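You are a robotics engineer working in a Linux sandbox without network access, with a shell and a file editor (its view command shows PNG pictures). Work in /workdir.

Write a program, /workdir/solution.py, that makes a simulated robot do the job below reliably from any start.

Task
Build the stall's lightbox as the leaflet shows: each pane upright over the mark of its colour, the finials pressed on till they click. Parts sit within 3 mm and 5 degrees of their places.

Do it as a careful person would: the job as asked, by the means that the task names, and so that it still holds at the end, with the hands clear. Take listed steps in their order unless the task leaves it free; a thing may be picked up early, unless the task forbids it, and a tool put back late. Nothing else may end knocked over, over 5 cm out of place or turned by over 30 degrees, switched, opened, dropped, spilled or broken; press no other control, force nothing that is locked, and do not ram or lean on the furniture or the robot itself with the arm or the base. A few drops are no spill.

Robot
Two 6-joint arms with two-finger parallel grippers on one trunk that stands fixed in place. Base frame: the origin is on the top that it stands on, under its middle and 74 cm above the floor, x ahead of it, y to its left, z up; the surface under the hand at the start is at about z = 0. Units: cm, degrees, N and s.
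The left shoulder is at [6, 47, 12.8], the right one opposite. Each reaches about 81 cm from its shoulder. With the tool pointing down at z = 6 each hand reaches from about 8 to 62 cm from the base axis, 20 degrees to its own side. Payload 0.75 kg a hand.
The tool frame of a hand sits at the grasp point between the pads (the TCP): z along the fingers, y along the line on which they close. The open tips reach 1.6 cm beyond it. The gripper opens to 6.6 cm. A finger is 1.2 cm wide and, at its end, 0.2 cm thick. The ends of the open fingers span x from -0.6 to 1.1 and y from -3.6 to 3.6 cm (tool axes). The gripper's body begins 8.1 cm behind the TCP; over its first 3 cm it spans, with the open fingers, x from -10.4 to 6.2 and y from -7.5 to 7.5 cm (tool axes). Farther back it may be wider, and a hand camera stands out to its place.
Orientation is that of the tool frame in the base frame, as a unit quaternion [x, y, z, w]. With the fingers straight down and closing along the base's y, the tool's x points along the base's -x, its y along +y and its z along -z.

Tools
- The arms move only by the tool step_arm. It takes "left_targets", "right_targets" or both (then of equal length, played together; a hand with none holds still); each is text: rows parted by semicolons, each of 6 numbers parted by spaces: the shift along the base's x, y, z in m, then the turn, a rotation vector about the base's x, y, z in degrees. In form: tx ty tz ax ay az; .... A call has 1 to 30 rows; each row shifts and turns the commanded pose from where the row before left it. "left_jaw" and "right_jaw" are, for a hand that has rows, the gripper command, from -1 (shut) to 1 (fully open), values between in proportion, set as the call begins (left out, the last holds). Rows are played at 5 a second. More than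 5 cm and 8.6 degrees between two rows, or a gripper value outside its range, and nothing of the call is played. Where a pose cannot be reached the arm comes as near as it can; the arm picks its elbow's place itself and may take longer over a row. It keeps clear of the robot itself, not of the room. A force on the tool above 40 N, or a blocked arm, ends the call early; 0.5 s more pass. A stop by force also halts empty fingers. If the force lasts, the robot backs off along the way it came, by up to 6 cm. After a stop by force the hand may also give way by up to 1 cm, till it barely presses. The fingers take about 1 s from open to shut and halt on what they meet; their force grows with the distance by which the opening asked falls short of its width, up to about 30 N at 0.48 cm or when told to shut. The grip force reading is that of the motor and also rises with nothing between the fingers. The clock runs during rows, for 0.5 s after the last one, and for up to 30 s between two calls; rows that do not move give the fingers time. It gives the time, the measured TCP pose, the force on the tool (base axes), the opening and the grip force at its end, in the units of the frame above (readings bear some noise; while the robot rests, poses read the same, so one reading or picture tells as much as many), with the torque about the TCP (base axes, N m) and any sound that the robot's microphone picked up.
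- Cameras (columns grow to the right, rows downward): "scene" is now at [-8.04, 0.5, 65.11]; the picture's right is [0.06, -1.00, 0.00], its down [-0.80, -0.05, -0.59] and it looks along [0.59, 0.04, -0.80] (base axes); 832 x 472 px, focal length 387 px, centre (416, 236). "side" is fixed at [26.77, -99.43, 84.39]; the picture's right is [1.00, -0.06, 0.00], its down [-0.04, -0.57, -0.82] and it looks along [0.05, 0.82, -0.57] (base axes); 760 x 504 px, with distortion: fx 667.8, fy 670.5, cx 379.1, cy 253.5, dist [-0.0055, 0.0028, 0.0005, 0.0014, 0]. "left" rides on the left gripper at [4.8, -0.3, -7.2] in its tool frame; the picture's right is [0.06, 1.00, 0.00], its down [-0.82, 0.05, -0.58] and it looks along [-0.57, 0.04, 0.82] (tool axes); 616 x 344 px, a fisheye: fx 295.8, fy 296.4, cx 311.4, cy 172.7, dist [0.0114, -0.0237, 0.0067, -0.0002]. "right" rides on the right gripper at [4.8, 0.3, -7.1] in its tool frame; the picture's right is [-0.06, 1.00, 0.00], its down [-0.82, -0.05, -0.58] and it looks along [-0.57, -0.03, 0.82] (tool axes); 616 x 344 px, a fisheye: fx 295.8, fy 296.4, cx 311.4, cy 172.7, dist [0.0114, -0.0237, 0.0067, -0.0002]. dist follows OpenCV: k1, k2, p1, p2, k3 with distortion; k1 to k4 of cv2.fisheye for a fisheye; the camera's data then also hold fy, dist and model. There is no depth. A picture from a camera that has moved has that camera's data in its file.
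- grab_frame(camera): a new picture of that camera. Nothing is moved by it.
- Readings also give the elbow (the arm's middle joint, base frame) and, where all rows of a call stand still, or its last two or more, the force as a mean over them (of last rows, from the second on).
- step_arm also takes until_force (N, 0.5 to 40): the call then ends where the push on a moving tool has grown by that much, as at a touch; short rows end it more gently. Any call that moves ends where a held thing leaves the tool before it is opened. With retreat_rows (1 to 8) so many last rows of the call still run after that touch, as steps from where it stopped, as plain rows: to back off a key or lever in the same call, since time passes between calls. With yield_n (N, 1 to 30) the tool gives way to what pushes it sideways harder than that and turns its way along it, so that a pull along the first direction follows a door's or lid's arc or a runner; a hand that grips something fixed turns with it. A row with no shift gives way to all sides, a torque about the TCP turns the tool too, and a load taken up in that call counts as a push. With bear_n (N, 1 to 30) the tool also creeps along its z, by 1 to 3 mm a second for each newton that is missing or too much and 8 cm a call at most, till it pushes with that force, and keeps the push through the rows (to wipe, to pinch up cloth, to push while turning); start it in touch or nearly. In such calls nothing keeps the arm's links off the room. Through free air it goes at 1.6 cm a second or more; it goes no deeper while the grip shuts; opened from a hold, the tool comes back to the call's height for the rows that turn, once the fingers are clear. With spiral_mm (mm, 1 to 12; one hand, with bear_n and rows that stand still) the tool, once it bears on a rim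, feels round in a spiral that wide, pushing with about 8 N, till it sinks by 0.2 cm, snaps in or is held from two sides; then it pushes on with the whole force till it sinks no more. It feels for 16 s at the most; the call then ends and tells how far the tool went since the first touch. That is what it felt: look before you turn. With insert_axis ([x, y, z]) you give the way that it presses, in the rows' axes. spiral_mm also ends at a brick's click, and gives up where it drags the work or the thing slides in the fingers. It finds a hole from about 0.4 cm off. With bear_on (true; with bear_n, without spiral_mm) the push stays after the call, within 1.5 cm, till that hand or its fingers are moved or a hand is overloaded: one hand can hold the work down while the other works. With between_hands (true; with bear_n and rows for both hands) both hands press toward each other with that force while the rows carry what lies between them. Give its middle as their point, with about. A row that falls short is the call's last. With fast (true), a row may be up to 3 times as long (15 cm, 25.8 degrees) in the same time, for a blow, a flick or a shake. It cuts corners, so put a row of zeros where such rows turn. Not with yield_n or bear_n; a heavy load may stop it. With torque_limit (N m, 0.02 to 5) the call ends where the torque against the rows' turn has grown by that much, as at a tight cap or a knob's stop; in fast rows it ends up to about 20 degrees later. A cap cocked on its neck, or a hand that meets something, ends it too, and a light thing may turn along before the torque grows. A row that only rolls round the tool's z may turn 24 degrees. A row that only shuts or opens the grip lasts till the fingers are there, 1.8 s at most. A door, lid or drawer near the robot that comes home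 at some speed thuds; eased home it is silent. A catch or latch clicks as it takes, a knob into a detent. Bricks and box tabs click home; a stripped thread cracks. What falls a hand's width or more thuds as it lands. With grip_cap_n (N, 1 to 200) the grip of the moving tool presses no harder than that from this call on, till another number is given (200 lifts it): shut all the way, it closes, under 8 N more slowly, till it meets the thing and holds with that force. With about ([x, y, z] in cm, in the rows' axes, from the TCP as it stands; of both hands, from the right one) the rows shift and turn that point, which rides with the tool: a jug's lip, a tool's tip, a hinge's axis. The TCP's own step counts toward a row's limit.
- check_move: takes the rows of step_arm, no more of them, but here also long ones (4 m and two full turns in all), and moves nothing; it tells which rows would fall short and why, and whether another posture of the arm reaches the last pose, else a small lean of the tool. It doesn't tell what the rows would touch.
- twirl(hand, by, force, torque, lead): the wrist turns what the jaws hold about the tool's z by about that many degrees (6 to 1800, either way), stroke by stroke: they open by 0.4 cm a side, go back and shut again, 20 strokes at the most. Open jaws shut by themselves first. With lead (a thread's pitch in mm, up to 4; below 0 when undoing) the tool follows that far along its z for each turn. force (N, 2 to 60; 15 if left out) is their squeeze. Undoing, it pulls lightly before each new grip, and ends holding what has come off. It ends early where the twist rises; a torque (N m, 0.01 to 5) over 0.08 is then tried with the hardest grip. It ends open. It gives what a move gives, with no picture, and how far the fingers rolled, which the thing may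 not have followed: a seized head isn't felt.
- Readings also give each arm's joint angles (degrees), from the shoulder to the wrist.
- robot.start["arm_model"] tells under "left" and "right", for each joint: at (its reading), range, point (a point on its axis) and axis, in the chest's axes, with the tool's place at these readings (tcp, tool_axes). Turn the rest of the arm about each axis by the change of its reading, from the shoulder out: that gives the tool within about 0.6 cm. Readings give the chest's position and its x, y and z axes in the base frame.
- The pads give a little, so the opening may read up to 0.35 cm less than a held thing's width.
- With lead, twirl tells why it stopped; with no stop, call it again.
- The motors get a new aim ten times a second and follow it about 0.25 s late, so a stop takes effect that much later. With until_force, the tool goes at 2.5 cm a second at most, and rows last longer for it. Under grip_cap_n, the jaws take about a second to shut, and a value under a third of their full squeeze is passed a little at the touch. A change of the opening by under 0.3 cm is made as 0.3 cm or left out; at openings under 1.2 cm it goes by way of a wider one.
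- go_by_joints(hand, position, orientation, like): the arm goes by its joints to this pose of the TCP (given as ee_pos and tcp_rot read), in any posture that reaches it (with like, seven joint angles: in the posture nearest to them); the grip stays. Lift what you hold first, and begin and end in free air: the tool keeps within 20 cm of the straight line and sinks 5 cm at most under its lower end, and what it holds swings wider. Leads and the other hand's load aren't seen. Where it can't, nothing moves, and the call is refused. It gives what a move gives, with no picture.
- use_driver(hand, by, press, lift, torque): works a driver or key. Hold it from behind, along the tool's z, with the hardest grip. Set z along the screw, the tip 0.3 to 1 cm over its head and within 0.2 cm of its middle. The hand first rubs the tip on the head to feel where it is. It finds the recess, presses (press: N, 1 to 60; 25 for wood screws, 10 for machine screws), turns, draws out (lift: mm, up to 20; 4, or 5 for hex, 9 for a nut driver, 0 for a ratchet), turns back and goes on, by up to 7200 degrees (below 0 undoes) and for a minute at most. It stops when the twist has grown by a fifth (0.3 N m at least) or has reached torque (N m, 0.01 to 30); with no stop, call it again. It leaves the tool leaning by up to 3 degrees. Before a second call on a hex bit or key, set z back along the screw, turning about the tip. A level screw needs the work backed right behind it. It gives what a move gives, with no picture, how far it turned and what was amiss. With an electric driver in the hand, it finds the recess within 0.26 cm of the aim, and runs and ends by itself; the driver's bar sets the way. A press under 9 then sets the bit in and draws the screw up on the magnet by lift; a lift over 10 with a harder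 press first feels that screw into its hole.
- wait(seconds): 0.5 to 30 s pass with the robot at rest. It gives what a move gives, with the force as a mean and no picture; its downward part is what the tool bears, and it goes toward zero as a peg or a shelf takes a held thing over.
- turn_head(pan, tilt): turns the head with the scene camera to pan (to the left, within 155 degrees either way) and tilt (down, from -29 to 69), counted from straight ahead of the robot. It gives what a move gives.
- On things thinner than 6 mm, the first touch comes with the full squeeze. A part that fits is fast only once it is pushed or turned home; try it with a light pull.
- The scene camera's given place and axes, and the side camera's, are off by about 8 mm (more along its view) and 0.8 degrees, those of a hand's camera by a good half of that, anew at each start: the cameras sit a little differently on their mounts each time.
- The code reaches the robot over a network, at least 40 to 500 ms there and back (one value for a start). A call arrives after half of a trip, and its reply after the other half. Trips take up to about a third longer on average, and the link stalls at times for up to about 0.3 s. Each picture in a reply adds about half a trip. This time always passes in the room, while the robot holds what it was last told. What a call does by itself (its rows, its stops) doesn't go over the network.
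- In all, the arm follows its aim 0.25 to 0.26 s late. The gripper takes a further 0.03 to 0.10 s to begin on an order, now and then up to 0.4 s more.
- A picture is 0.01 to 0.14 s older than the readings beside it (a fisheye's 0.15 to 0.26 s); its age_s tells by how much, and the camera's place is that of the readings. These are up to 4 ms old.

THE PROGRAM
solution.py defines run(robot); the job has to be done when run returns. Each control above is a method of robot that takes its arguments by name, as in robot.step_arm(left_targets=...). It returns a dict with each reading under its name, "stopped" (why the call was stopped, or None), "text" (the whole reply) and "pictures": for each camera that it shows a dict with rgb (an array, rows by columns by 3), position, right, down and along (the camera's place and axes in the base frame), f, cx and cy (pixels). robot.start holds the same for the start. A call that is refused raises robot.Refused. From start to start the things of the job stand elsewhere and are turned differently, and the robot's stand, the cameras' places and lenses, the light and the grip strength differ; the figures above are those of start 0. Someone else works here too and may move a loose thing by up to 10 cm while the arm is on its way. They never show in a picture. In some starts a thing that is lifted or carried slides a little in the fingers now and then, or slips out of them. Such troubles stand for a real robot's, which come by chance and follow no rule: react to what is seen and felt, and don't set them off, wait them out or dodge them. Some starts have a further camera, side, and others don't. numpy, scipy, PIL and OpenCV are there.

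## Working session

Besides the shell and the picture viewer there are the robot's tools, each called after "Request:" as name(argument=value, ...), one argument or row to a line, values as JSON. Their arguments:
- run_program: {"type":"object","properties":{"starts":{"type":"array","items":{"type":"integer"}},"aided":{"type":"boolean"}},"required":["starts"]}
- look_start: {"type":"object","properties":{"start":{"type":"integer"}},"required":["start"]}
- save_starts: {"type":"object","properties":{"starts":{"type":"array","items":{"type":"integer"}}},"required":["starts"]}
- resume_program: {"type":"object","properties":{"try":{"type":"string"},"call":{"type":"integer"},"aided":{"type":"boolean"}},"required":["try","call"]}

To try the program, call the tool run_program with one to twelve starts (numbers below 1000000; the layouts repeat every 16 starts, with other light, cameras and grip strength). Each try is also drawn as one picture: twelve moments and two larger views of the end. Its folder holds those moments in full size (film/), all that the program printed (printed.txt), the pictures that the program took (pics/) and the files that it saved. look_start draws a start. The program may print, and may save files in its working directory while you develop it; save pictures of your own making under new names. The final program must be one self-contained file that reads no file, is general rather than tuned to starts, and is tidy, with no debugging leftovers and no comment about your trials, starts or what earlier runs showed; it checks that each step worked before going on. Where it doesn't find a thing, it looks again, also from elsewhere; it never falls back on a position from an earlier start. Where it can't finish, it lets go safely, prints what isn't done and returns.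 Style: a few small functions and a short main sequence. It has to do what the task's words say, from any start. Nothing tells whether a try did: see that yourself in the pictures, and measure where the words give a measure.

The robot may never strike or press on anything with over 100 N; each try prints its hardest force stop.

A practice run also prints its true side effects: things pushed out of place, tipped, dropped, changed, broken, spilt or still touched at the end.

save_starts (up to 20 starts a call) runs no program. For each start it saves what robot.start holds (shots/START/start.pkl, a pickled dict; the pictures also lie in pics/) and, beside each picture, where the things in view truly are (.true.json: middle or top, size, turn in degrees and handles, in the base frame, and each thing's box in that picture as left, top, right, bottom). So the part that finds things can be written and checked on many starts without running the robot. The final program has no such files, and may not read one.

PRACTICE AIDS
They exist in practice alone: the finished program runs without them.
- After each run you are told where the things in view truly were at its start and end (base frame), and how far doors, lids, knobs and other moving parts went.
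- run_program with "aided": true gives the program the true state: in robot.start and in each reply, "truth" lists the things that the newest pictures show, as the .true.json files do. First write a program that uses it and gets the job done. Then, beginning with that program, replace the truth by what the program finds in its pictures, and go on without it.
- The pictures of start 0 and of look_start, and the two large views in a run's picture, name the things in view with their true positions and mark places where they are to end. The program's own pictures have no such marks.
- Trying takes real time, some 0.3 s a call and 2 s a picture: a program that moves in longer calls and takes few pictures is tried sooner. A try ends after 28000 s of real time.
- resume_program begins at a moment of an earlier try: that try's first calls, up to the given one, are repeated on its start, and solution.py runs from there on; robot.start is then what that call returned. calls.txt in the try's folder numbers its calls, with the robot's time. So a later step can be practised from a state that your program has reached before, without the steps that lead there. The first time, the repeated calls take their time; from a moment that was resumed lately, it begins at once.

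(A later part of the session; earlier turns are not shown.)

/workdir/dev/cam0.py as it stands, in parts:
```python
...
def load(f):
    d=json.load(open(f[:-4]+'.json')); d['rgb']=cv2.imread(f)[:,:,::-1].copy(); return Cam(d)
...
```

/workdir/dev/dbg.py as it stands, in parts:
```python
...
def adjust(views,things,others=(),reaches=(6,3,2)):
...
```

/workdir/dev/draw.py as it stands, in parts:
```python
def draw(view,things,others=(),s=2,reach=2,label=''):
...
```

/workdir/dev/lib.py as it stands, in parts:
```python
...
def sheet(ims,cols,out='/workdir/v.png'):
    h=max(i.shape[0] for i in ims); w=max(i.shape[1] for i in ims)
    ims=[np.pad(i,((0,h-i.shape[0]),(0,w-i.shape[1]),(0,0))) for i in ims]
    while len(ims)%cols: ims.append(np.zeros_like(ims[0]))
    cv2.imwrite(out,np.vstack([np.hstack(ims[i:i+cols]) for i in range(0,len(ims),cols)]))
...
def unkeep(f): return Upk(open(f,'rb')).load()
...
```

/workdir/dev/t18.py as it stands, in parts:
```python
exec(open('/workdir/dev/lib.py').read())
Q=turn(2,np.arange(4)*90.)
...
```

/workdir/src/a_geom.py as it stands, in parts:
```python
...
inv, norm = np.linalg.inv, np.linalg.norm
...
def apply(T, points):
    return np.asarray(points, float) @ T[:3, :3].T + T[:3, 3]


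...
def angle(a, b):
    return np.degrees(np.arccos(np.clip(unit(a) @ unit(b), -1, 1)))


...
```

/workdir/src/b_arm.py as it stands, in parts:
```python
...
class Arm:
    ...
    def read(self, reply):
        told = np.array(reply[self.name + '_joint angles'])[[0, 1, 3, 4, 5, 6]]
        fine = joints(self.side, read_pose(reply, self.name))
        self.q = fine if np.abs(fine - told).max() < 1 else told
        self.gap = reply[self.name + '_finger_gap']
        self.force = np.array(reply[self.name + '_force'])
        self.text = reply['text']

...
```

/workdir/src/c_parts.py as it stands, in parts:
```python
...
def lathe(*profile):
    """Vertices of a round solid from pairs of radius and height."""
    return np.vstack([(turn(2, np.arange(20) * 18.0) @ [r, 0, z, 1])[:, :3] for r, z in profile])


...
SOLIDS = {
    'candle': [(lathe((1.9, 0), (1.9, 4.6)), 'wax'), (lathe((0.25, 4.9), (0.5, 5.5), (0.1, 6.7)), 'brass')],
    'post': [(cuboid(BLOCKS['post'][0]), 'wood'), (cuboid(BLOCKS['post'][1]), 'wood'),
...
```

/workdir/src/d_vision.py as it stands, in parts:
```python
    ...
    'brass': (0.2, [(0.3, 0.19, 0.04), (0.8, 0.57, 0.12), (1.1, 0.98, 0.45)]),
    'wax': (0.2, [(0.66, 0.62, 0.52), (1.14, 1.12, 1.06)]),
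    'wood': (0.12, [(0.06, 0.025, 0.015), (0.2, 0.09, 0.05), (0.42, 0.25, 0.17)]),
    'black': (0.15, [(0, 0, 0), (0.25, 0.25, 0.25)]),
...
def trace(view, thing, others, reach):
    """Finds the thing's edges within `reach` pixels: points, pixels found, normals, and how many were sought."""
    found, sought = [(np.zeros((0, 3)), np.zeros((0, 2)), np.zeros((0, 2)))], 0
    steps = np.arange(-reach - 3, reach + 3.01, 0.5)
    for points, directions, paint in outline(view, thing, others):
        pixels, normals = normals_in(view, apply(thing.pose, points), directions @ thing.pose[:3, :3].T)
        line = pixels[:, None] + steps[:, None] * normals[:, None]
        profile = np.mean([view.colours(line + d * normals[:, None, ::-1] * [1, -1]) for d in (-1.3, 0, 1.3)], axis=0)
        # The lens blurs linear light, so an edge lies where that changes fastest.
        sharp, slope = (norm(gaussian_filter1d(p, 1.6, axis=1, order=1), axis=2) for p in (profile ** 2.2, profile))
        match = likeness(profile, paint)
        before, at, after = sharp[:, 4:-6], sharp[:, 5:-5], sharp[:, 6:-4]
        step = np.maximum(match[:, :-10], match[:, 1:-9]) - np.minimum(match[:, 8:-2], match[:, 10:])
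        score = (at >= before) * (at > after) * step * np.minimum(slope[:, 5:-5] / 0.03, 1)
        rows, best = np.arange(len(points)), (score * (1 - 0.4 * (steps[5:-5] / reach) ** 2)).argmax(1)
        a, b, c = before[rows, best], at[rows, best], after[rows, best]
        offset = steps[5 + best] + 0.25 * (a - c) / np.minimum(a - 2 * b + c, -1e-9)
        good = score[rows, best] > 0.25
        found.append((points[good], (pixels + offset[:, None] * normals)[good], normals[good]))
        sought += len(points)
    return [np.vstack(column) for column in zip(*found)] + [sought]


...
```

```bash
cd /workdir; cat src/h_handle.py dev/dbg.py dev/e7.py dev/lib.py dev/draw.py dev/mk.sh dev/mont.py
```

```text
# ---------------------------------------------------------------- taking and placing a part

FIXED = np.full(6, 1e-4)


def sight(bench, arm, part):
    """Fits a loose part to a new picture of the camera whose hand is to take it."""
    view = bench.look(arm)
    view.spread, others = FIXED, [bench.plinth] + bench.parts
    offsets = grid(0.2, 1.6, 1.6, 0)
    score = contrast(view, part, others, offsets) - 0.03 * norm(offsets, axis=1)
    part.pose, part.spread = shift(*offsets[score.argmax()]) @ part.pose, np.r_[0.5, 0.5, 0.15, 2, 2, 5]
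    adjust([view], [part], others)
    return part.fit > 0.5 and part.support > 15


def check_grip(arm):
    if abs(arm.gap - WIDTH[arm.held.kind] + 0.1) > min(0.6, 0.5 * WIDTH[arm.held.kind]):
        part, arm.held = arm.held, None
        raise Trouble('the %s is not in the fingers' % part)


def pick(bench, plan):
    arm, part = plan.arm, plan.part
    at = part.pose @ plan.grasp
    bench.make_way(arm, arm.posture(np.array([at @ BACK, at, LIFT @ at])))
    bench.travel(arm, arm.posture(at @ BACK), opening=OPEN)
    if not sight(bench, arm, part):
        raise Trouble('the %s is not where it was' % part)
    at = part.pose @ plan.grasp
    arm.creep(at @ shift(z=-3), opening=OPENING[part.kind])
    arm.creep(at @ shift(z=-0.8))
    arm.settle(at, within=0.12)
    arm.jaws(0)
    # The fingers centre the part and square it to their pads.
    slip = unnudge(inv(arm.tool()) @ part.pose @ plan.grasp) * [1, 0, 1, 0, 1, 0]
    arm.held, arm.grip = part, nudge(slip) @ inv(plan.grasp)
    check_grip(arm)
    arm.creep(LIFT @ arm.tool())
    check_grip(arm)


def station(bench, plan):
    """Takes the free arm to where its camera sees the joint from another side than the working hand's does."""
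    arm, free = plan.arm, plan.arm.partner
    T, half = BLOCKS[plan.part.kind][0]
    points = apply(plan.goal, [[x, y, plan.place.entry + z] for x in (-half[0], half[0])
                               for y in (-half[1], half[1]) for z in (0.1, 1.5)])
    target, at = points.mean(0), shift(z=plan.early) @ plan.goal @ inv(arm.grip)
    sweep = bench.body(arm, arm.posture(np.array([shift(z=plan.place.entry + HOVER - plan.early) @ at, at, at @ BACK])))
    q = bench.viewpoints(free, target, (14, 18, 23, 29, 36), range(5, 70, 12))
    q = q[bench.room(free, q, bench.obstacles(), OPEN, balls=sweep) > 1]
    eyes = (free.tool(q) @ free.mount())[:, :3, 3]
    balls, boxes = bench.body(arm), bench.obstacles(plan.part)
    seen = np.array([1 - hidden(eye, points, balls, boxes).mean() for eye in eyes])
    own = unit((target - (arm.tool() @ arm.mount())[:3, 3]))
    rays = unit(target - eyes)
    cost = (-3 * seen + norm(target - eyes, axis=1) / 15 + np.abs(rays @ own) + 3 / slack(q)
            + np.abs(q - free.aim).max(1) / 200)
    for k in np.argsort(cost)[:4]:
        way = bench.route(free, q[k])
        if way is not None:
            return free.follow(way, opening=OPEN)
    raise Trouble('the joint cannot be seen')


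def measure(bench, part, spread):
    """Fits a part, the posts and both hands' cameras to new pictures."""
    views = [bench.look(arm) for arm in bench.arms]
    posts = [p for p in bench.posts.values() if p is not part]
    for post in posts:
        post.spread = np.r_[0.05, 0.05, 0.03, 0.7, 0.7, 1]
    part.spread = spread
    adjust(views, [bench.plinth, part] + posts, bench.parts, (8, 4, 2))
    return part.fit > 0.5 and part.support > 20


def measure_load(bench, arm):
    check_grip(arm)
    if measure(bench, arm.held, np.r_[0.3, 0.3, 0.2, 2, 2, 2]):
        arm.grip = inv(arm.tool()) @ arm.held.pose
    bench.sync()


def leaning(bench, plan):
    """The goal, moved along with the tops of the posts that take the part."""
    if not plan.place.corners:
        return plan.goal
    should, are = (np.array([apply(T, [0, 0, TENON + POST_BODY + 1]) @ [1, 1j, 0] for T in poses]) for poses in
                   ([CORNERS[k] for k in plan.place.corners], [bench.posts[k].pose for k in plan.place.corners]))
    spin = np.angle(((are - are.mean()) * (should - should.mean()).conj()).sum(), deg=True)
    off = are.mean() - should.mean()
    return moved(plan.goal, [off.real, off.imag, 0, 0, 0, spin])


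def enter(bench, plan):
    """Touches down lightly, a little elsewhere each time, till the part sinks into its joint."""
    arm, entry = plan.arm, plan.place.entry
    measure_load(bench, arm)
    arm.creep(shift(z=entry + 0.6) @ leaning(bench, plan) @ inv(arm.grip))
    measure_load(bench, arm)
    for k in range(14):
        aside = 0.06 * np.sqrt(k) * np.array([np.cos(2.4 * k), np.sin(2.4 * k)])
        over = shift(*aside, entry + 0.25) @ leaning(bench, plan)
        arm.settle(over @ inv(arm.grip), arm.grip)
        arm.creep(shift(z=-0.95) @ over @ inv(arm.grip), learn=0)
        measure_load(bench, arm)
        off = gap_between(over, arm.held.pose)
        if off[2] < -0.6 and norm(off[3:5]) < 2.5:
            return
        arm.creep(shift(z=0.6) @ arm.tool(), learn=0)
    raise Trouble('the %s does not go in' % plan.part)


def slide_home(bench, plan):
    """Lowers a part that has entered its joint to its goal."""
    arm = plan.arm
    for height in np.arange(plan.place.entry - 3.5, plan.early + 1, -3.0):
        arm.creep(shift(z=height) @ plan.goal @ inv(arm.grip), learn=0.3)
    arm.creep(shift(z=plan.early or -0.3) @ (plan.goal if plan.place.entry > 5 else leaning(bench, plan)) @ inv(arm.grip), learn=0)
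    check_grip(arm)
    if arm.load_pose()[2, 3] > plan.goal[2, 3] + plan.early + 0.6:
        raise Trouble('the %s is stuck' % plan.part)


def press(arm):
    """Pushes down harder and harder, keeping the tool over its spot, till something clicks."""
    bias, below = arm.bias, shift(z=-0.9) @ arm.tool()
    for _ in range(12):
        arm.creep(below, learn=0.8)
        if 'click' in arm.text or arm.force[2] > 32:
            break
    clicked, arm.bias = 'click' in arm.text, bias
    return clicked


def let_go(bench, arm):
    bench.sync()
    arm.creep(arm.tool(), learn=0)
    arm.jaws(min(OPEN, arm.gap + LET_GO))
    arm.held = None
    arm.creep(arm.tool() @ BACK, learn=0)


def fit_part(bench, plan):
    arm, part, place = plan.arm, plan.part, plan.place
    pick(bench, plan)
    over = arm.posture(shift(z=place.entry + HOVER) @ plan.goal @ inv(arm.grip))
    bench.make_way(arm, np.array([over, arm.posture(plan.goal @ inv(arm.grip))]))
    bench.travel(arm, over)
    check_grip(arm)
    station(bench, plan)
    enter(bench, plan)
    slide_home(bench, plan)
    if part.kind == 'finial' and not press(arm):
        print('no click')
    let_go(bench, arm)
    part.pose = plan.goal
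    seen = measure(bench, part, np.r_[0.3, 0.3, 0.5, 2, 2, 2])
    print(part, 'seen', seen, gap_between(plan.goal, part.pose))
    part.placed = True
    if part.kind == 'post':
        bench.posts[[np.allclose(T, place.pose) for T in CORNERS].index(True)] = part


# ======== practice-only helpers
import pickle, time, faulthandler, threading, os, sys
np.set_printoptions(suppress=True,linewidth=200,precision=2)
def watchdog(seconds):
    def bark():
        print('WATCHDOG', flush=True); faulthandler.dump_traceback(file=sys.stdout); sys.stdout.flush()
        import _thread; _thread.interrupt_main()
        k=threading.Timer(20, lambda: os._exit(3)); k.daemon=True; k.start()
    t = threading.Timer(seconds, bark); t.daemon = True; t.start(); return t
class Spy:
    def __init__(s,robot): s.r=robot; s.start=robot.start; s.Refused=robot.Refused; s.last=robot.start; s.n=0; s.truth=robot.start.get('truth'); s.t=0; s.log=[]
    def __getattr__(s,k):
        f=getattr(s.r,k)
        def g(**a):
            r=f(**a); s.n+=1; s.truth=r.get('truth',s.truth); s.t=r.get('time_s',s.t)
            if 'time_s' in r:
                s.last=r
                extra=[l for l in r['text'].split('\n') if not l.startswith(('time_s','left_','right_','chest','head','left joints','right joints'))]
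                if extra or r['stopped']: print('   #%d t=%.0f'%(s.n,s.t),r['stopped'] or '',extra)
            return r
        return g
def true_things(bench,name):
    tr=bench.robot.truth; C=np.array(bench.robot.C)
    return [(np.array(t['centre'])-[C[0],C[1],0],t['yaw'],t['tilt']) for t in tr if name in t['name']]
def true_near(bench,part):
    c=apply(part.pose,[0,0,{'post':8.05,'pane':6.25,'roof':2.7,'finial':1.3,'candle':3.35}[part.kind]])
    L=true_things(bench,part.kind)
    if not L: return 'no truth'
    t=min(L,key=lambda t:norm(t[0]-c))
    return '%s true %s yaw %d tilt %d | est-true %s yaw %.1f tilt %.1f'%(part,t[0],t[1],t[2],c-t[0],heading(part.pose[:,0]),angle(part.pose[:3,2],Z))
def snap(bench,view,things,label='',s=1.5):
    bench.snaps=getattr(bench,'snaps',0)+1
    cv2.imwrite('s%03d_%s.jpg'%(bench.snaps,label.replace(' ','_')),draw(view,things,[bench.plinth]+bench.parts,s=s,label='%d %s'%(bench.snaps,label)),[cv2.IMWRITE_JPEG_QUALITY,88])
class Pk(pickle.Pickler):
    def persistent_id(s,o):
        if isinstance(o,type) and o.__module__=='<run_path>': return o.__name__
        if isinstance(o,Spy): return 'None'
def keep(bench,label,*objs):
    bench.kept=getattr(bench,'kept',0)+1
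    with open('k%03d_%s_c%d.pkl'%(bench.kept,label,bench.robot.n),'wb') as f: Pk(f).dump((bench,bench.robot.truth,getattr(bench.robot,'C',None),objs))
def truth_parts(bench):
    out=[]
    for t in bench.robot.start['truth']:
        k=t['name'].split()[-1]
        if k not in BLOCKS: continue
        c=np.array(t['centre'])-[bench.robot.C[0],bench.robot.C[1],0]
        if k=='finial': T=shift(*c)@turn(2,t['yaw'])@turn(1,90)@shift(z=-1.3)
        else: T=shift(*c)@turn(2,t['yaw']+(90 if k=='pane' else 0))@shift(z=-t['size'][2]/2)
        out.append(Part(k,T,t['name'].split()[0] if k=='pane' else None))
    return out
def begin(robot):
    spy=Spy(robot); bench=Bench(spy)
    if spy.truth: spy.C=[t for t in spy.truth if 'plinth' in t['name']][0]['centre']
    return bench
class Upk(pickle.Unpickler):
    def persistent_load(s,n): return None if n=='None' else globals()[n]
def resume(robot,path):
    bench,truth,C,objs=Upk(open(path,'rb')).load()
    spy=Spy(robot); spy.C=C; spy.truth=spy.truth or truth; spy.n=int(path.split('_c')[-1][:-4]); bench.robot=spy
    for a in bench.arms: a.robot=spy
    return bench,objs
def tru(bench,part):
    c=apply(part.pose,[0,0,{'post':8.05,'pane':6.25,'roof':2.7,'finial':1.3,'candle':3.35}[part.kind]])
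    return min(true_things(bench,part.kind),key=lambda t:norm(t[0]-c))
_adjust=adjust; DBG=dict(bench=None,tag='',snap=True)
def adjust(views,things,others=(),reaches=(6,3,2)):
    b=DBG['bench']; real=[t for t in things if isinstance(t,Part)]
    if b is None or not real or sys._getframe(1).f_code.co_name not in ('sight','measure'): return _adjust(views,things,others,reaches)
    before=[t.pose for t in list(views)+list(things)]; _adjust(views,things,others,reaches); p=real[0]
    who=sys._getframe(2).f_code.co_name; b.snaps=getattr(b,'snaps',0)+1
    print(' [%d] #%d %s %s fit %.2f/%d moved %s'%(b.snaps,b.robot.n,who,true_near(b,p) if b.robot.truth else p,p.fit,p.support,gap_between(before[len(views)+list(things).index(p)],p.pose)))
    ims=[draw(v,things,[b.plinth]+b.parts,s=1.5,label='%d %s %s'%(b.snaps,who,v.arm.name if v.arm else 'scene')) for v in views]
    cv2.imwrite('s%03d_%s.jpg'%(b.snaps,p.kind),np.hstack(ims) if len({i.shape for i in ims})==1 else ims[0],[cv2.IMWRITE_JPEG_QUALITY,85])
    if DBG['snap']:
        vs=[copy.copy(v) for v in views]
        for v,T in zip(vs,before): v.rgb=np.float16(v.rgb); v.fitted=v.pose; v.pose=T
        with open('v%03d_%s.pkl'%(b.snaps,p.kind),'wb') as f: Pk(f).dump((b,b.robot.truth,b.robot.C if b.robot.truth else None,(vs,list(things),before[len(views):])))
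def all_places():
    P=[Place('candle',None,shift(z=PLINTH_TOP),0.8,())]
    P+=[Place('post',None,CORNERS[k],TENON,()) for k in (1,2,0,3)]
    P+=[Place('pane',c,QUARTERS[k]@shift(PITCH,0,PLINTH_TOP),POST_BODY,((k+1)%4,(k+2)%4)) for k,c in ((3,'orange'),(2,'green'),(0,'yellow'),(1,'pink'))]
    P+=[Place('roof',None,shift(z=EAVES),PIN,(0,1,2,3))]
    P+=[Place('finial',None,shift(z=TENON+POST_BODY+ROOF_PLATE)@CORNERS[k],PIN-ROOF_PLATE,(k,)) for k in (1,2,0,3)]
    return P
RESUME=None
def run(robot):
    watchdog(1500)
    if RESUME: bench,(first,)=resume(robot,RESUME)
    else:
        bench=begin(robot); L,R=bench.arms; first=0
        for a in bench.arms: a.follow([bench.rest_posture(a)])
        bench.robot.turn_head(pan=0,tilt=55)
        find_plinth(bench); bench.parts=truth_parts(bench)
        for a in (L,R):
            calibrate_on_plinth(bench,a); print(a.name,a.error,np.abs([gap_between(a.tool(q)@a.mount(),seen) for q,seen,_ in a.sightings]).max(0))
            if a is L: bench.park(a)
    DBG['bench']=bench
    for i,place in list(enumerate(all_places()))[first:]:
        keep(bench,'job%d'%i,i)
        P=plans(bench,[p for p in bench.parts if p.kind==place.kind and p.colour==place.colour and not p.placed],[place])
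        if not P: print('NO PLAN',place.kind,place.colour); continue
        p=P[0]; T=p.goal@p.grasp
        print('JOB',i,place.kind,place.colour,p.arm.name,'cost %.1f z %.1f tilt %+.0f az %.0f early %d t=%.0f'%(p.cost,p.grasp[2,3],angle(T[:3,2],-Z)*np.sign(T[2,0]),heading(T[:3,2]),p.early,bench.robot.t))
        fit_part(bench,p)
    for a in bench.arms: bench.park(a)
import glob,pickle,json,sys,os,time
exec(''.join(open(f).read() for f in sorted(glob.glob('/workdir/src/*.py'))))
np.set_printoptions(suppress=True,linewidth=170,precision=2)
exec(open('/workdir/dev/draw.py').read())
def loadpic(f):
    d=json.load(open(f[:-4]+'.json')); d['rgb']=cv2.imread(f)[:,:,::-1].copy(); return d
def sheet(ims,cols,out='/workdir/v.png'):
    h=max(i.shape[0] for i in ims); w=max(i.shape[1] for i in ims)
    ims=[np.pad(i,((0,h-i.shape[0]),(0,w-i.shape[1]),(0,0))) for i in ims]
    while len(ims)%cols: ims.append(np.zeros_like(ims[0]))
    cv2.imwrite(out,np.vstack([np.hstack(ims[i:i+cols]) for i in range(0,len(ims),cols)]))
def nominal(h):
    sd=SIDES[h]; r=unit(np.array([0.06*sd,0.998,0])); a=np.array([-0.574,0.0345*sd,0.818]); a=unit(a-r*(r@a))
    M=shift(4.75,-0.29*sd,-7.09); M[:3,:3]=np.column_stack([r,np.cross(a,r),a]); return M

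class Upk(pickle.Unpickler):
    def persistent_load(s,n): return None if n=='None' else globals()[n]
def unkeep(f): return Upk(open(f,'rb')).load()
def true_parts(tr,C):
    out=[]
    for t in tr:
        k=t['name'].split()[-1]
        if k not in BLOCKS: continue
        c=np.array(t['centre'])-[C[0],C[1],0]
        if k=='finial' or (k=='candle' and t['tilt']>60): T=shift(*c)@turn(2,t['yaw'])@turn(1,90)@shift(z=-1.3 if k=='finial' else -3.35)
        else: T=shift(*c)@turn(2,t['yaw']+(90 if k=='pane' else 0))@shift(z=-t['size'][2]/2)
        out.append(Part(k,T,t['name'].split()[0] if k=='pane' else None))
    return out
def ideal(s):
    st=pickle.load(open('/workdir/shots/%d/start.pkl'%s,'rb')); tr={}
    for f in glob.glob('/workdir/shots/%d/pics/*.true.json'%s):
        for t in json.load(open(f))['things']: tr[(t['name'],tuple(t.get('centre',())))]=t
    tr=list(tr.values())
    class R:
        start=st
        def grab_frame(s,camera): return st
    b=Bench(R()); C=[t for t in tr if 'plinth' in t['name']][0]['centre']; b.head=shift(-C[0],-C[1])
    for a in b.arms: a.base=b.head
    b.parts=true_parts(tr,C); return b,C
def draw(view,things,others=(),s=2,reach=2,label=''):
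    im=cv2.resize(np.uint8(np.clip(view.rgb[:,:,::-1]*0.9,0,1)**0.8*255),None,fx=s,fy=s,interpolation=cv2.INTER_CUBIC)
    al=list(things)+list(others)
    for t in things:
        for pts,dirs,paint in outline(view,t,al):
            for u in view.pixels(apply(t.pose,pts)): cv2.circle(im,tuple(np.int32(((u+0.5)*s-0.5)*16)),14,(255,0,255),-1,cv2.LINE_AA,4)
        pts,tg,n,_=trace(view,t,al,reach)
        if len(pts):
            u=view.pixels(apply(t.pose,pts)); ok=abs(((tg-u)*n).sum(1))<1.3
            for v in u[ok]: cv2.circle(im,tuple(np.int32(((v+0.5)*s-0.5)*16)),16,(255,255,0),-1,cv2.LINE_AA,4)
    if view.bend is not None and view.pose[2,1]>0: im=cv2.rotate(im,cv2.ROTATE_180)
    cv2.putText(im,label,(4,14),0,0.5,(0,255,255),1)
    return im
#!/bin/bash
# mk.sh [dev files...]: solution.py = sources + practice-only files
cd /workdir; cat src/*.py "$@" > solution.py; python3 -m py_compile solution.py
import sys,cv2,numpy as np,glob
def mont(files,out,cols=2,scale=1.0,rot=True,crop=None):
    ims=[]
    for f in files:
        i=cv2.imread(f)
        if rot and ('left' in f.split('/')[-1] or 'right' in f.split('/')[-1]): i=cv2.rotate(i,cv2.ROTATE_180)
        if crop: i=i[crop[1]:crop[3],crop[0]:crop[2]]
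        i=cv2.resize(i,None,fx=scale,fy=scale,interpolation=cv2.INTER_CUBIC)
        cv2.putText(i,f.split('/')[-1][:-4],(4,14),0,0.5,(0,255,255),1)
        ims.append(i)
    h=max(i.shape[0] for i in ims); w=max(i.shape[1] for i in ims)
    ims=[np.pad(i,((0,h-i.shape[0]),(0,w-i.shape[1]),(0,0))) for i in ims]
    while len(ims)%cols: ims.append(np.zeros_like(ims[0]))
    cv2.imwrite(out,np.vstack([np.hstack(ims[i:i+cols]) for i in range(0,len(ims),cols)]))
if __name__=='__main__':
    import argparse
    a=argparse.ArgumentParser(); a.add_argument('f',nargs='+'); a.add_argument('-c',type=int,default=2); a.add_argument('-s',type=float,default=1); a.add_argument('-o',default='v.png'); a.add_argument('--crop',type=int,nargs=4); a.add_argument('--norot',action='store_true')
    a=a.parse_args(); mont(a.f,a.o,a.c,a.s,not a.norot,a.crop)
```

View /workdir/runs/012_start0/s001_candle.jpg

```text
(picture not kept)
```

View /workdir/start0/pics/000_scene.png

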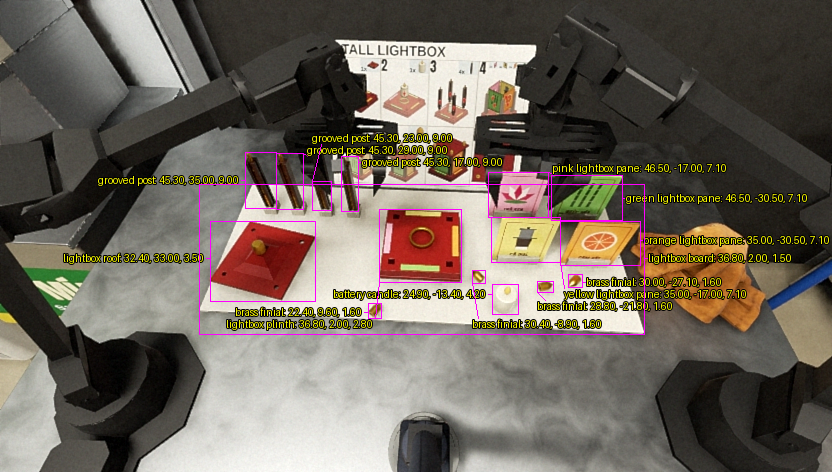

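```bash
cd /workdir; cat > dev/t20.py <<'E'
exec(open('/workdir/dev/lib.py').read())
ims=[]
for s in range(16):
    for cam in ('left','right','scene','side'):
        f='/workdir/shots/%d/pics/000_%s.png'%(s,cam)
        if not os.path.exists(f): continue
        tr=json.load(open(f[:-4]+'.true.json'))['things']
        for t in tr:
            if 'candle' in t['name']:
                b=t.get('box') or t.get('box_px') or [v for k,v in t.items() if 'box' in k][0]
                w=max(b[2]-b[0],b[3]-b[1])
                if w<33: continue
                im=cv2.imread(f); cx,cy=(b[0]+b[2])/2,(b[1]+b[3])/2
                c=cv2.getRectSubPix(im,(int(w*1.6),int(w*1.6)),(cx,cy)); c=cv2.resize(c,(200,200),interpolation=cv2.INTER_CUBIC)
                if cam in('left','right'): c=cv2.rotate(c,cv2.ROTATE_180)
                cv2.putText(c,'%d %s %d'%(s,cam,w),(2,12),0,0.4,(255,0,0),1); ims.append(c)
print(len(ims)); sheet(ims[:35],7)
E
python3 dev/t20.py; ls runs; cat runs/012_start0/printed.txt | head -30
```

```text
002_start13
003_start0
004_start0
004_start5
005_start0
006_start0
007_start0
008_start0
009_start0
010_start0
010_start5
011_start0
012_start0
left [-0.58 -0.3   0.45  1.59 -0.71  0.32  0.44 -0.16 -0.64  0.08 -0.18  0.67 -0.3   0.22  0.02 -0.02 -0.07  0.58] [0.07 0.04 0.08 0.22 0.27 0.24]
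right [-0.71 -0.17 -0.34  4.06  1.02  0.32  0.22 -0.17  1.22 -0.09  0.45  0.06  0.43 -0.12 -0.05  0.26  0.09  0.19] [0.06 0.11 0.06 0.16 0.16 0.07]
JOB 0 candle None right cost 1.2 z 3.2 tilt +10 az 90 early 0 t=41
 [1] #24 pick candle true [-11.9 -15.4   4.2] yaw -102 tilt 0 | est-true [ 0.17  0.09 -0.14] yaw -103.3 tilt 0.8 fit 0.37/30 moved [-0.07  0.11 -0.14  0.21  0.79 -1.25]
Traceback (most recent call last):
  File "solution.py", line 1212, in run
    fit_part(bench,p)
    ~~~~~~~~^^^^^^^^^
  File "solution.py", line 1077, in fit_part
    pick(bench, plan)
    ~~~~^^^^^^^^^^^^^
  File "solution.py", line 959, in pick
    raise Trouble('the %s is not where it was' % part)
<run_path>.Trouble: the candle is not where it wasTraceback (most recent call last):
  File "/workdir/dev/t20.py", line 10, in <module>
    b=t.get('box') or t.get('box_px') or [v for k,v in t.items() if 'box' in k][0]
                                         ~~~~~~~~~~~~~~~~~~~~~~~~~~~~~~~~~~~~~~^^^
IndexError: list index out of range
```

View /workdir/v.png

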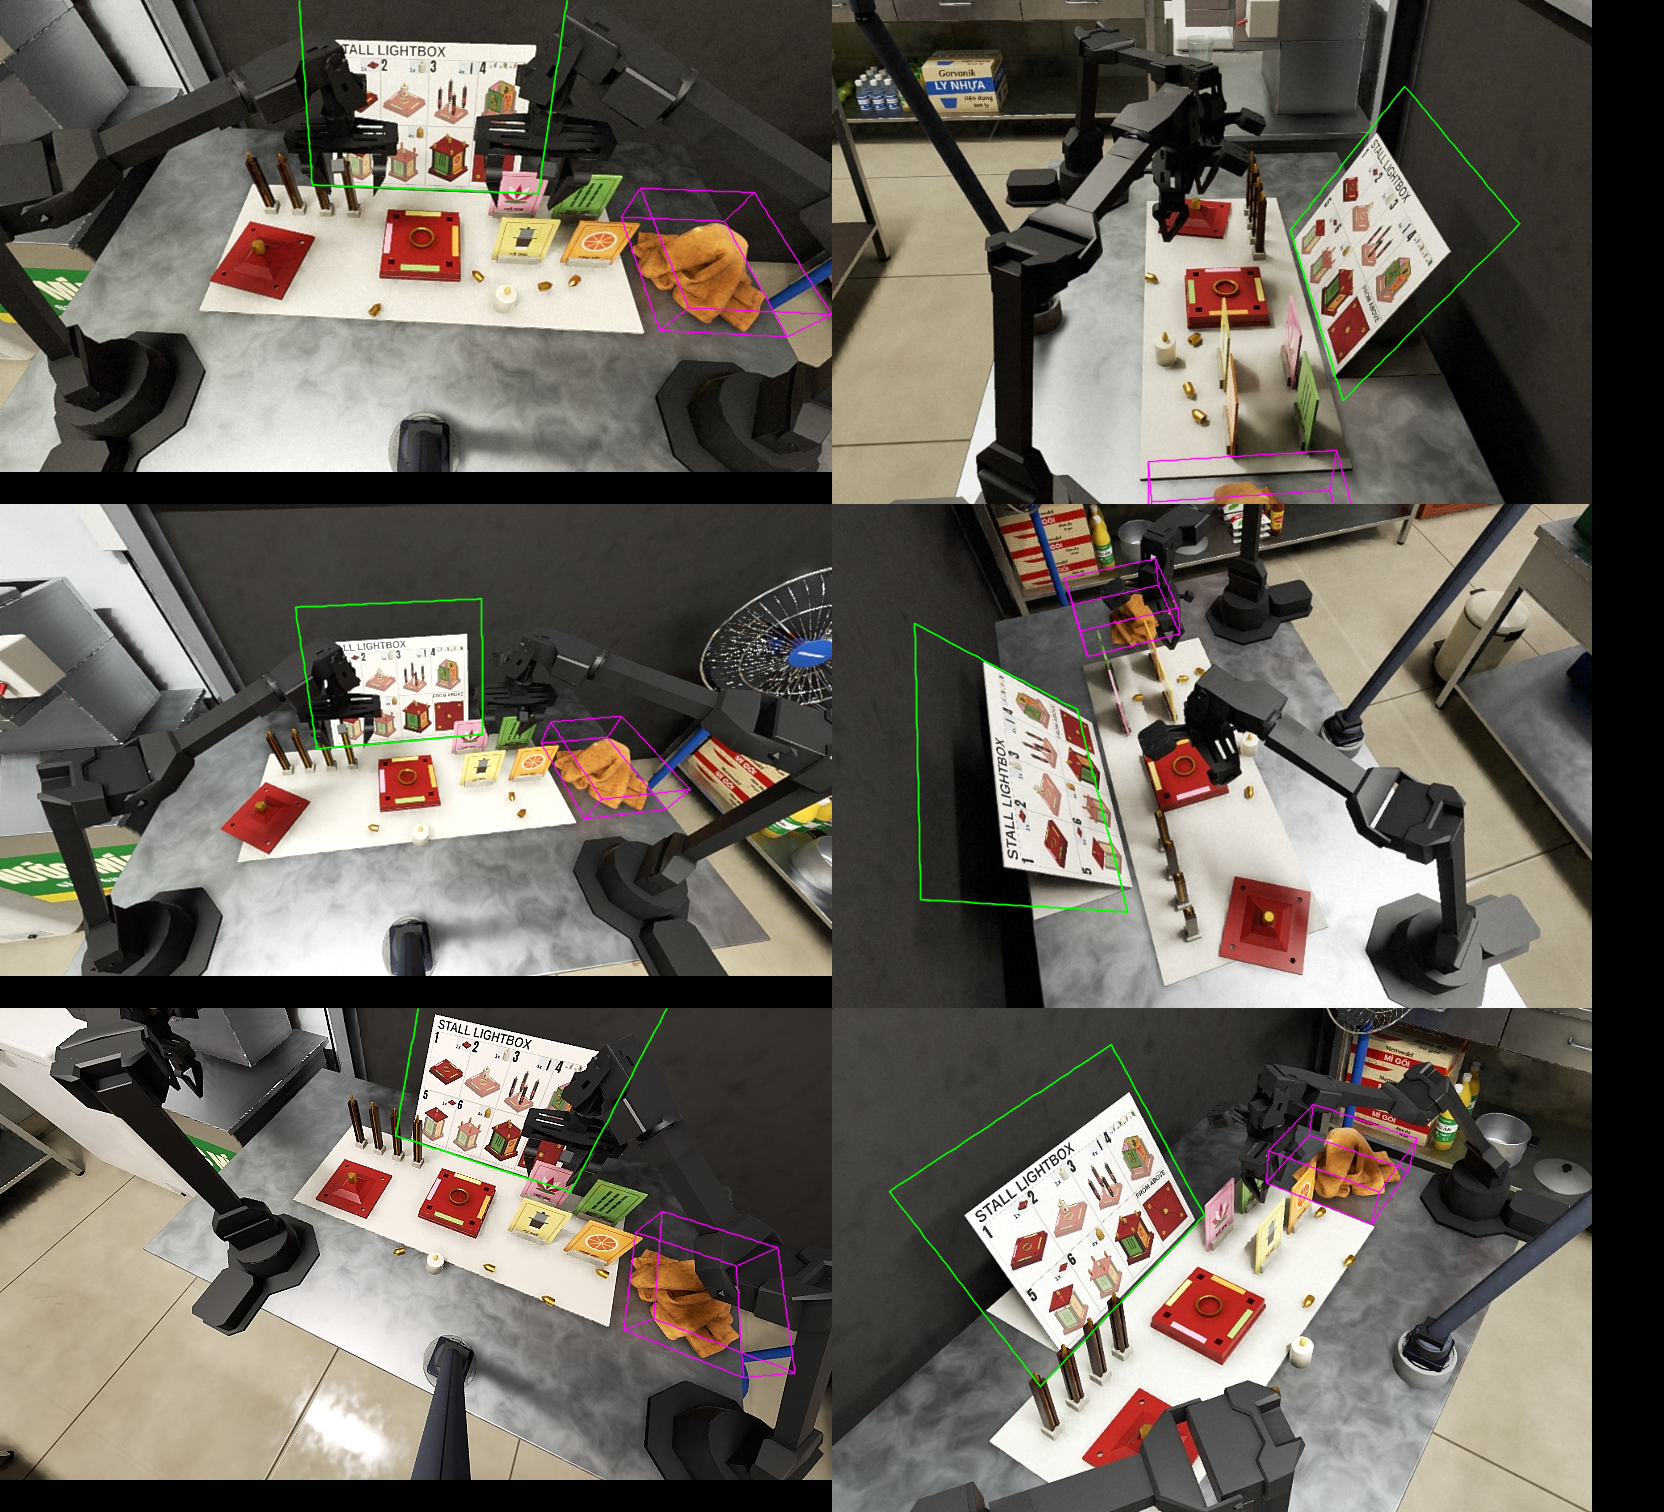

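```bash
cd /workdir; python3 -c "
import json
for t in json.load(open('shots/0/pics/000_scene.true.json'))['things']: print(t)" | head -20
```

```text
{'name': 'green lightbox pane', 'centre': [46.5, -30.5, 7.1], 'size': [10.0, 0.4, 12.5], 'yaw': -90.0, 'tilt': 2, 'foot_top_z': [0.8, 13.3], 'box': [551, 175, 622, 220]}
{'name': 'orange lightbox pane', 'centre': [35.0, -30.5, 7.1], 'size': [10.0, 0.4, 12.5], 'yaw': -90.0, 'tilt': 2, 'foot_top_z': [0.8, 13.3], 'box': [560, 221, 640, 265]}
{'name': 'yellow lightbox pane', 'centre': [35.0, -17.0, 7.1], 'size': [10.0, 0.4, 12.5], 'yaw': -90.0, 'tilt': 2, 'foot_top_z': [0.8, 13.3], 'box': [491, 217, 560, 262]}
{'name': 'pink lightbox pane', 'centre': [46.5, -17.0, 7.1], 'size': [10.0, 0.4, 12.5], 'yaw': -90.0, 'tilt': 2, 'foot_top_z': [0.8, 13.3], 'box': [488, 172, 548, 217]}
{'name': 'grooved post', 'centre': [45.3, 35.0, 9.0], 'size': [1.8, 1.8, 16.1], 'yaw': -180.0, 'tilt': 0, 'foot_top_z': [0.9, 17.0], 'box': [245, 152, 276, 208]}
{'name': 'grooved post', 'centre': [45.3, 29.0, 9.0], 'size': [1.8, 1.8, 16.1], 'yaw': 90.0, 'tilt': 0, 'foot_top_z': [0.9, 17.0], 'box': [276, 153, 303, 209]}
{'name': 'grooved post', 'centre': [45.3, 23.0, 9.0], 'size': [1.8, 1.8, 16.1], 'yaw': -180.0, 'tilt': 0, 'foot_top_z': [0.9, 17.0], 'box': [312, 181, 331, 210]}
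{'name': 'grooved post', 'centre': [45.3, 17.0, 9.0], 'size': [1.8, 1.8, 16.1], 'yaw': 90.0, 'tilt': 0, 'foot_top_z': [0.9, 17.0], 'box': [341, 156, 358, 211]}
{'name': 'battery candle', 'centre': [24.9, -13.4, 4.2], 'size': [3.8, 3.8, 6.7], 'yaw': -102.0, 'tilt': 0, 'foot_top_z': [0.8, 7.5], 'box': [492, 284, 518, 314]}
{'name': 'lightbox roof', 'centre': [32.4, 33.0, 3.5], 'size': [15.0, 15.0, 5.4], 'yaw': 78.0, 'tilt': 0, 'foot_top_z': [0.8, 6.2], 'box': [210, 221, 315, 301]}
{'name': 'brass finial', 'centre': [30.4, -8.9, 1.6], 'size': [1.7, 1.7, 2.6], 'yaw': 132.0, 'tilt': 89, 'foot_top_z': [0.8, 2.5], 'box': [472, 270, 485, 283]}
{'name': 'brass finial', 'centre': [22.4, 9.6, 1.6], 'size': [1.7, 1.7, 2.6], 'yaw': 58.0, 'tilt': 89, 'foot_top_z': [0.8, 2.5], 'box': [368, 303, 381, 318]}
{'name': 'brass finial', 'centre': [28.8, -21.8, 1.6], 'size': [1.7, 1.7, 2.6], 'yaw': 16.0, 'tilt': 89, 'foot_top_z': [0.8, 2.5], 'box': [537, 281, 553, 292]}
{'name': 'brass finial', 'centre': [30.0, -27.1, 1.6], 'size': [1.7, 1.7, 2.6], 'yaw': -136.0, 'tilt': 89, 'foot_top_z': [0.8, 2.5], 'box': [568, 274, 582, 287]}
{'name': 'lightbox plinth', 'centre': [36.8, 2.0, 2.8], 'size': [15.6, 15.6, 3.9], 'yaw': -90.0, 'tilt': 0, 'foot_top_z': [0.8, 4.7], 'box': [379, 209, 461, 282]}
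{'name': 'lightbox board', 'centre': [36.8, 2.0, 1.5], 'size': [80.0, 32.0, 3.0], 'yaw': -90.0, 'tilt': 0, 'foot_top_z': [0.0, 3.0], 'box': [199, 184, 644, 334]}
```

```bash
cd /workdir; sed -i "s/^                b=t.get('box').*/                b=t.get('box',[0,0,0,0])/" dev/t20.py; sed -i 's/if w<33/if w<24/' dev/t20.py; python3 dev/t20.py
```

```text
55
```

View /workdir/v.png

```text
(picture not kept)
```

```bash
cd /workdir; python3 - <<'E'
import re
p='src/c_parts.py'; s=open(p).read()
s=s.replace("[(lathe((1.9, 0), (1.9, 4.6)), 'wax'), (lathe((0.25, 4.9), (0.5, 5.5), (0.1, 6.7)), 'brass')]","[(lathe((1.9, 0), (1.9, 4.5)), 'wax'), (lathe((0.3, 4.7), (0.57, 5.3), (0.47, 5.9), (0.08, 6.7)), 'flame')]")
open(p,'w').write(s)
p='src/d_vision.py'; s=open(p).read()
s=s.replace("""    'wax': (0.2, [(0.66, 0.62, 0.52), (1.14, 1.12, 1.06)]),
""","""    'wax': (0.2, [(0.45, 0.4, 0.32), (1.14, 1.12, 1.06)]),
    'flame': (0.2, [(0.45, 0.33, 0.12), (0.85, 0.7, 0.33), (1.05, 0.98, 0.55)]),
""")
s=s.replace("""        step = np.maximum(match[:, :-10], match[:, 1:-9]) - np.minimum(match[:, 8:-2], match[:, 10:])
""","""        inside, outside = np.maximum(match[:, :-10], match[:, 1:-9]), np.minimum(match[:, 8:-2], match[:, 10:])
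        step = inside - outside * (0.3 if paint == 'wax' else 1)
""")
open(p,'w').write(s)
E
cat > dev/refit.py <<'E'
# refit.py FILE.pkl... : run a saved measurement again with the present sources
exec(open('/workdir/dev/lib.py').read())
CZ={'post':8.05,'pane':6.25,'roof':2.7,'finial':1.3,'candle':3.35}
def refit(f,s=1.5,free=False):
    b,tr,C,(vs,things,before)=unkeep(f)
    for v in vs: v.rgb=np.float32(v.rgb)
    for t,T in zip(things,before): t.pose=T
    adjust(vs,things,[b.plinth]+b.parts if len(vs)==1 else b.parts,(6,3,2) if len(vs)==1 else (8,4,2))
    p=[t for t in things if isinstance(t,Part)][0]; c=apply(p.pose,[0,0,CZ[p.kind]])
    if tr:
        t=min([t for t in tr if p.kind in t['name']],key=lambda t:norm(np.array(t['centre'])-[C[0],C[1],0]-c))
        print(f.split('/')[-1],'est-true',c-(np.array(t['centre'])-[C[0],C[1],0]),'tilt %.1f/%d'%(angle(p.pose[:3,2],Z),t['tilt']),'fit %.2f/%d'%(p.fit,p.support))
    return [draw(v,things,[b.plinth]+b.parts,s=s) for v in vs]
if __name__=='__main__':
    ims=[]
    for f in sys.argv[1:]: ims+=refit(f)
    sheet(ims,2)
E
python3 dev/refit.py runs/012_start0/v001_candle.pkl
sed -i "s#^RESUME=.*#RESUME='/workdir/runs/012_start0/k001_job0_c21.pkl'#" dev/e7.py; dev/mk.sh dev/draw.py dev/dbg.py dev/e7.py
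```

```text
v001_candle.pkl est-true [ 0.17  0.08 -0.2 ] tilt 1.7/0 fit 0.89/73
```

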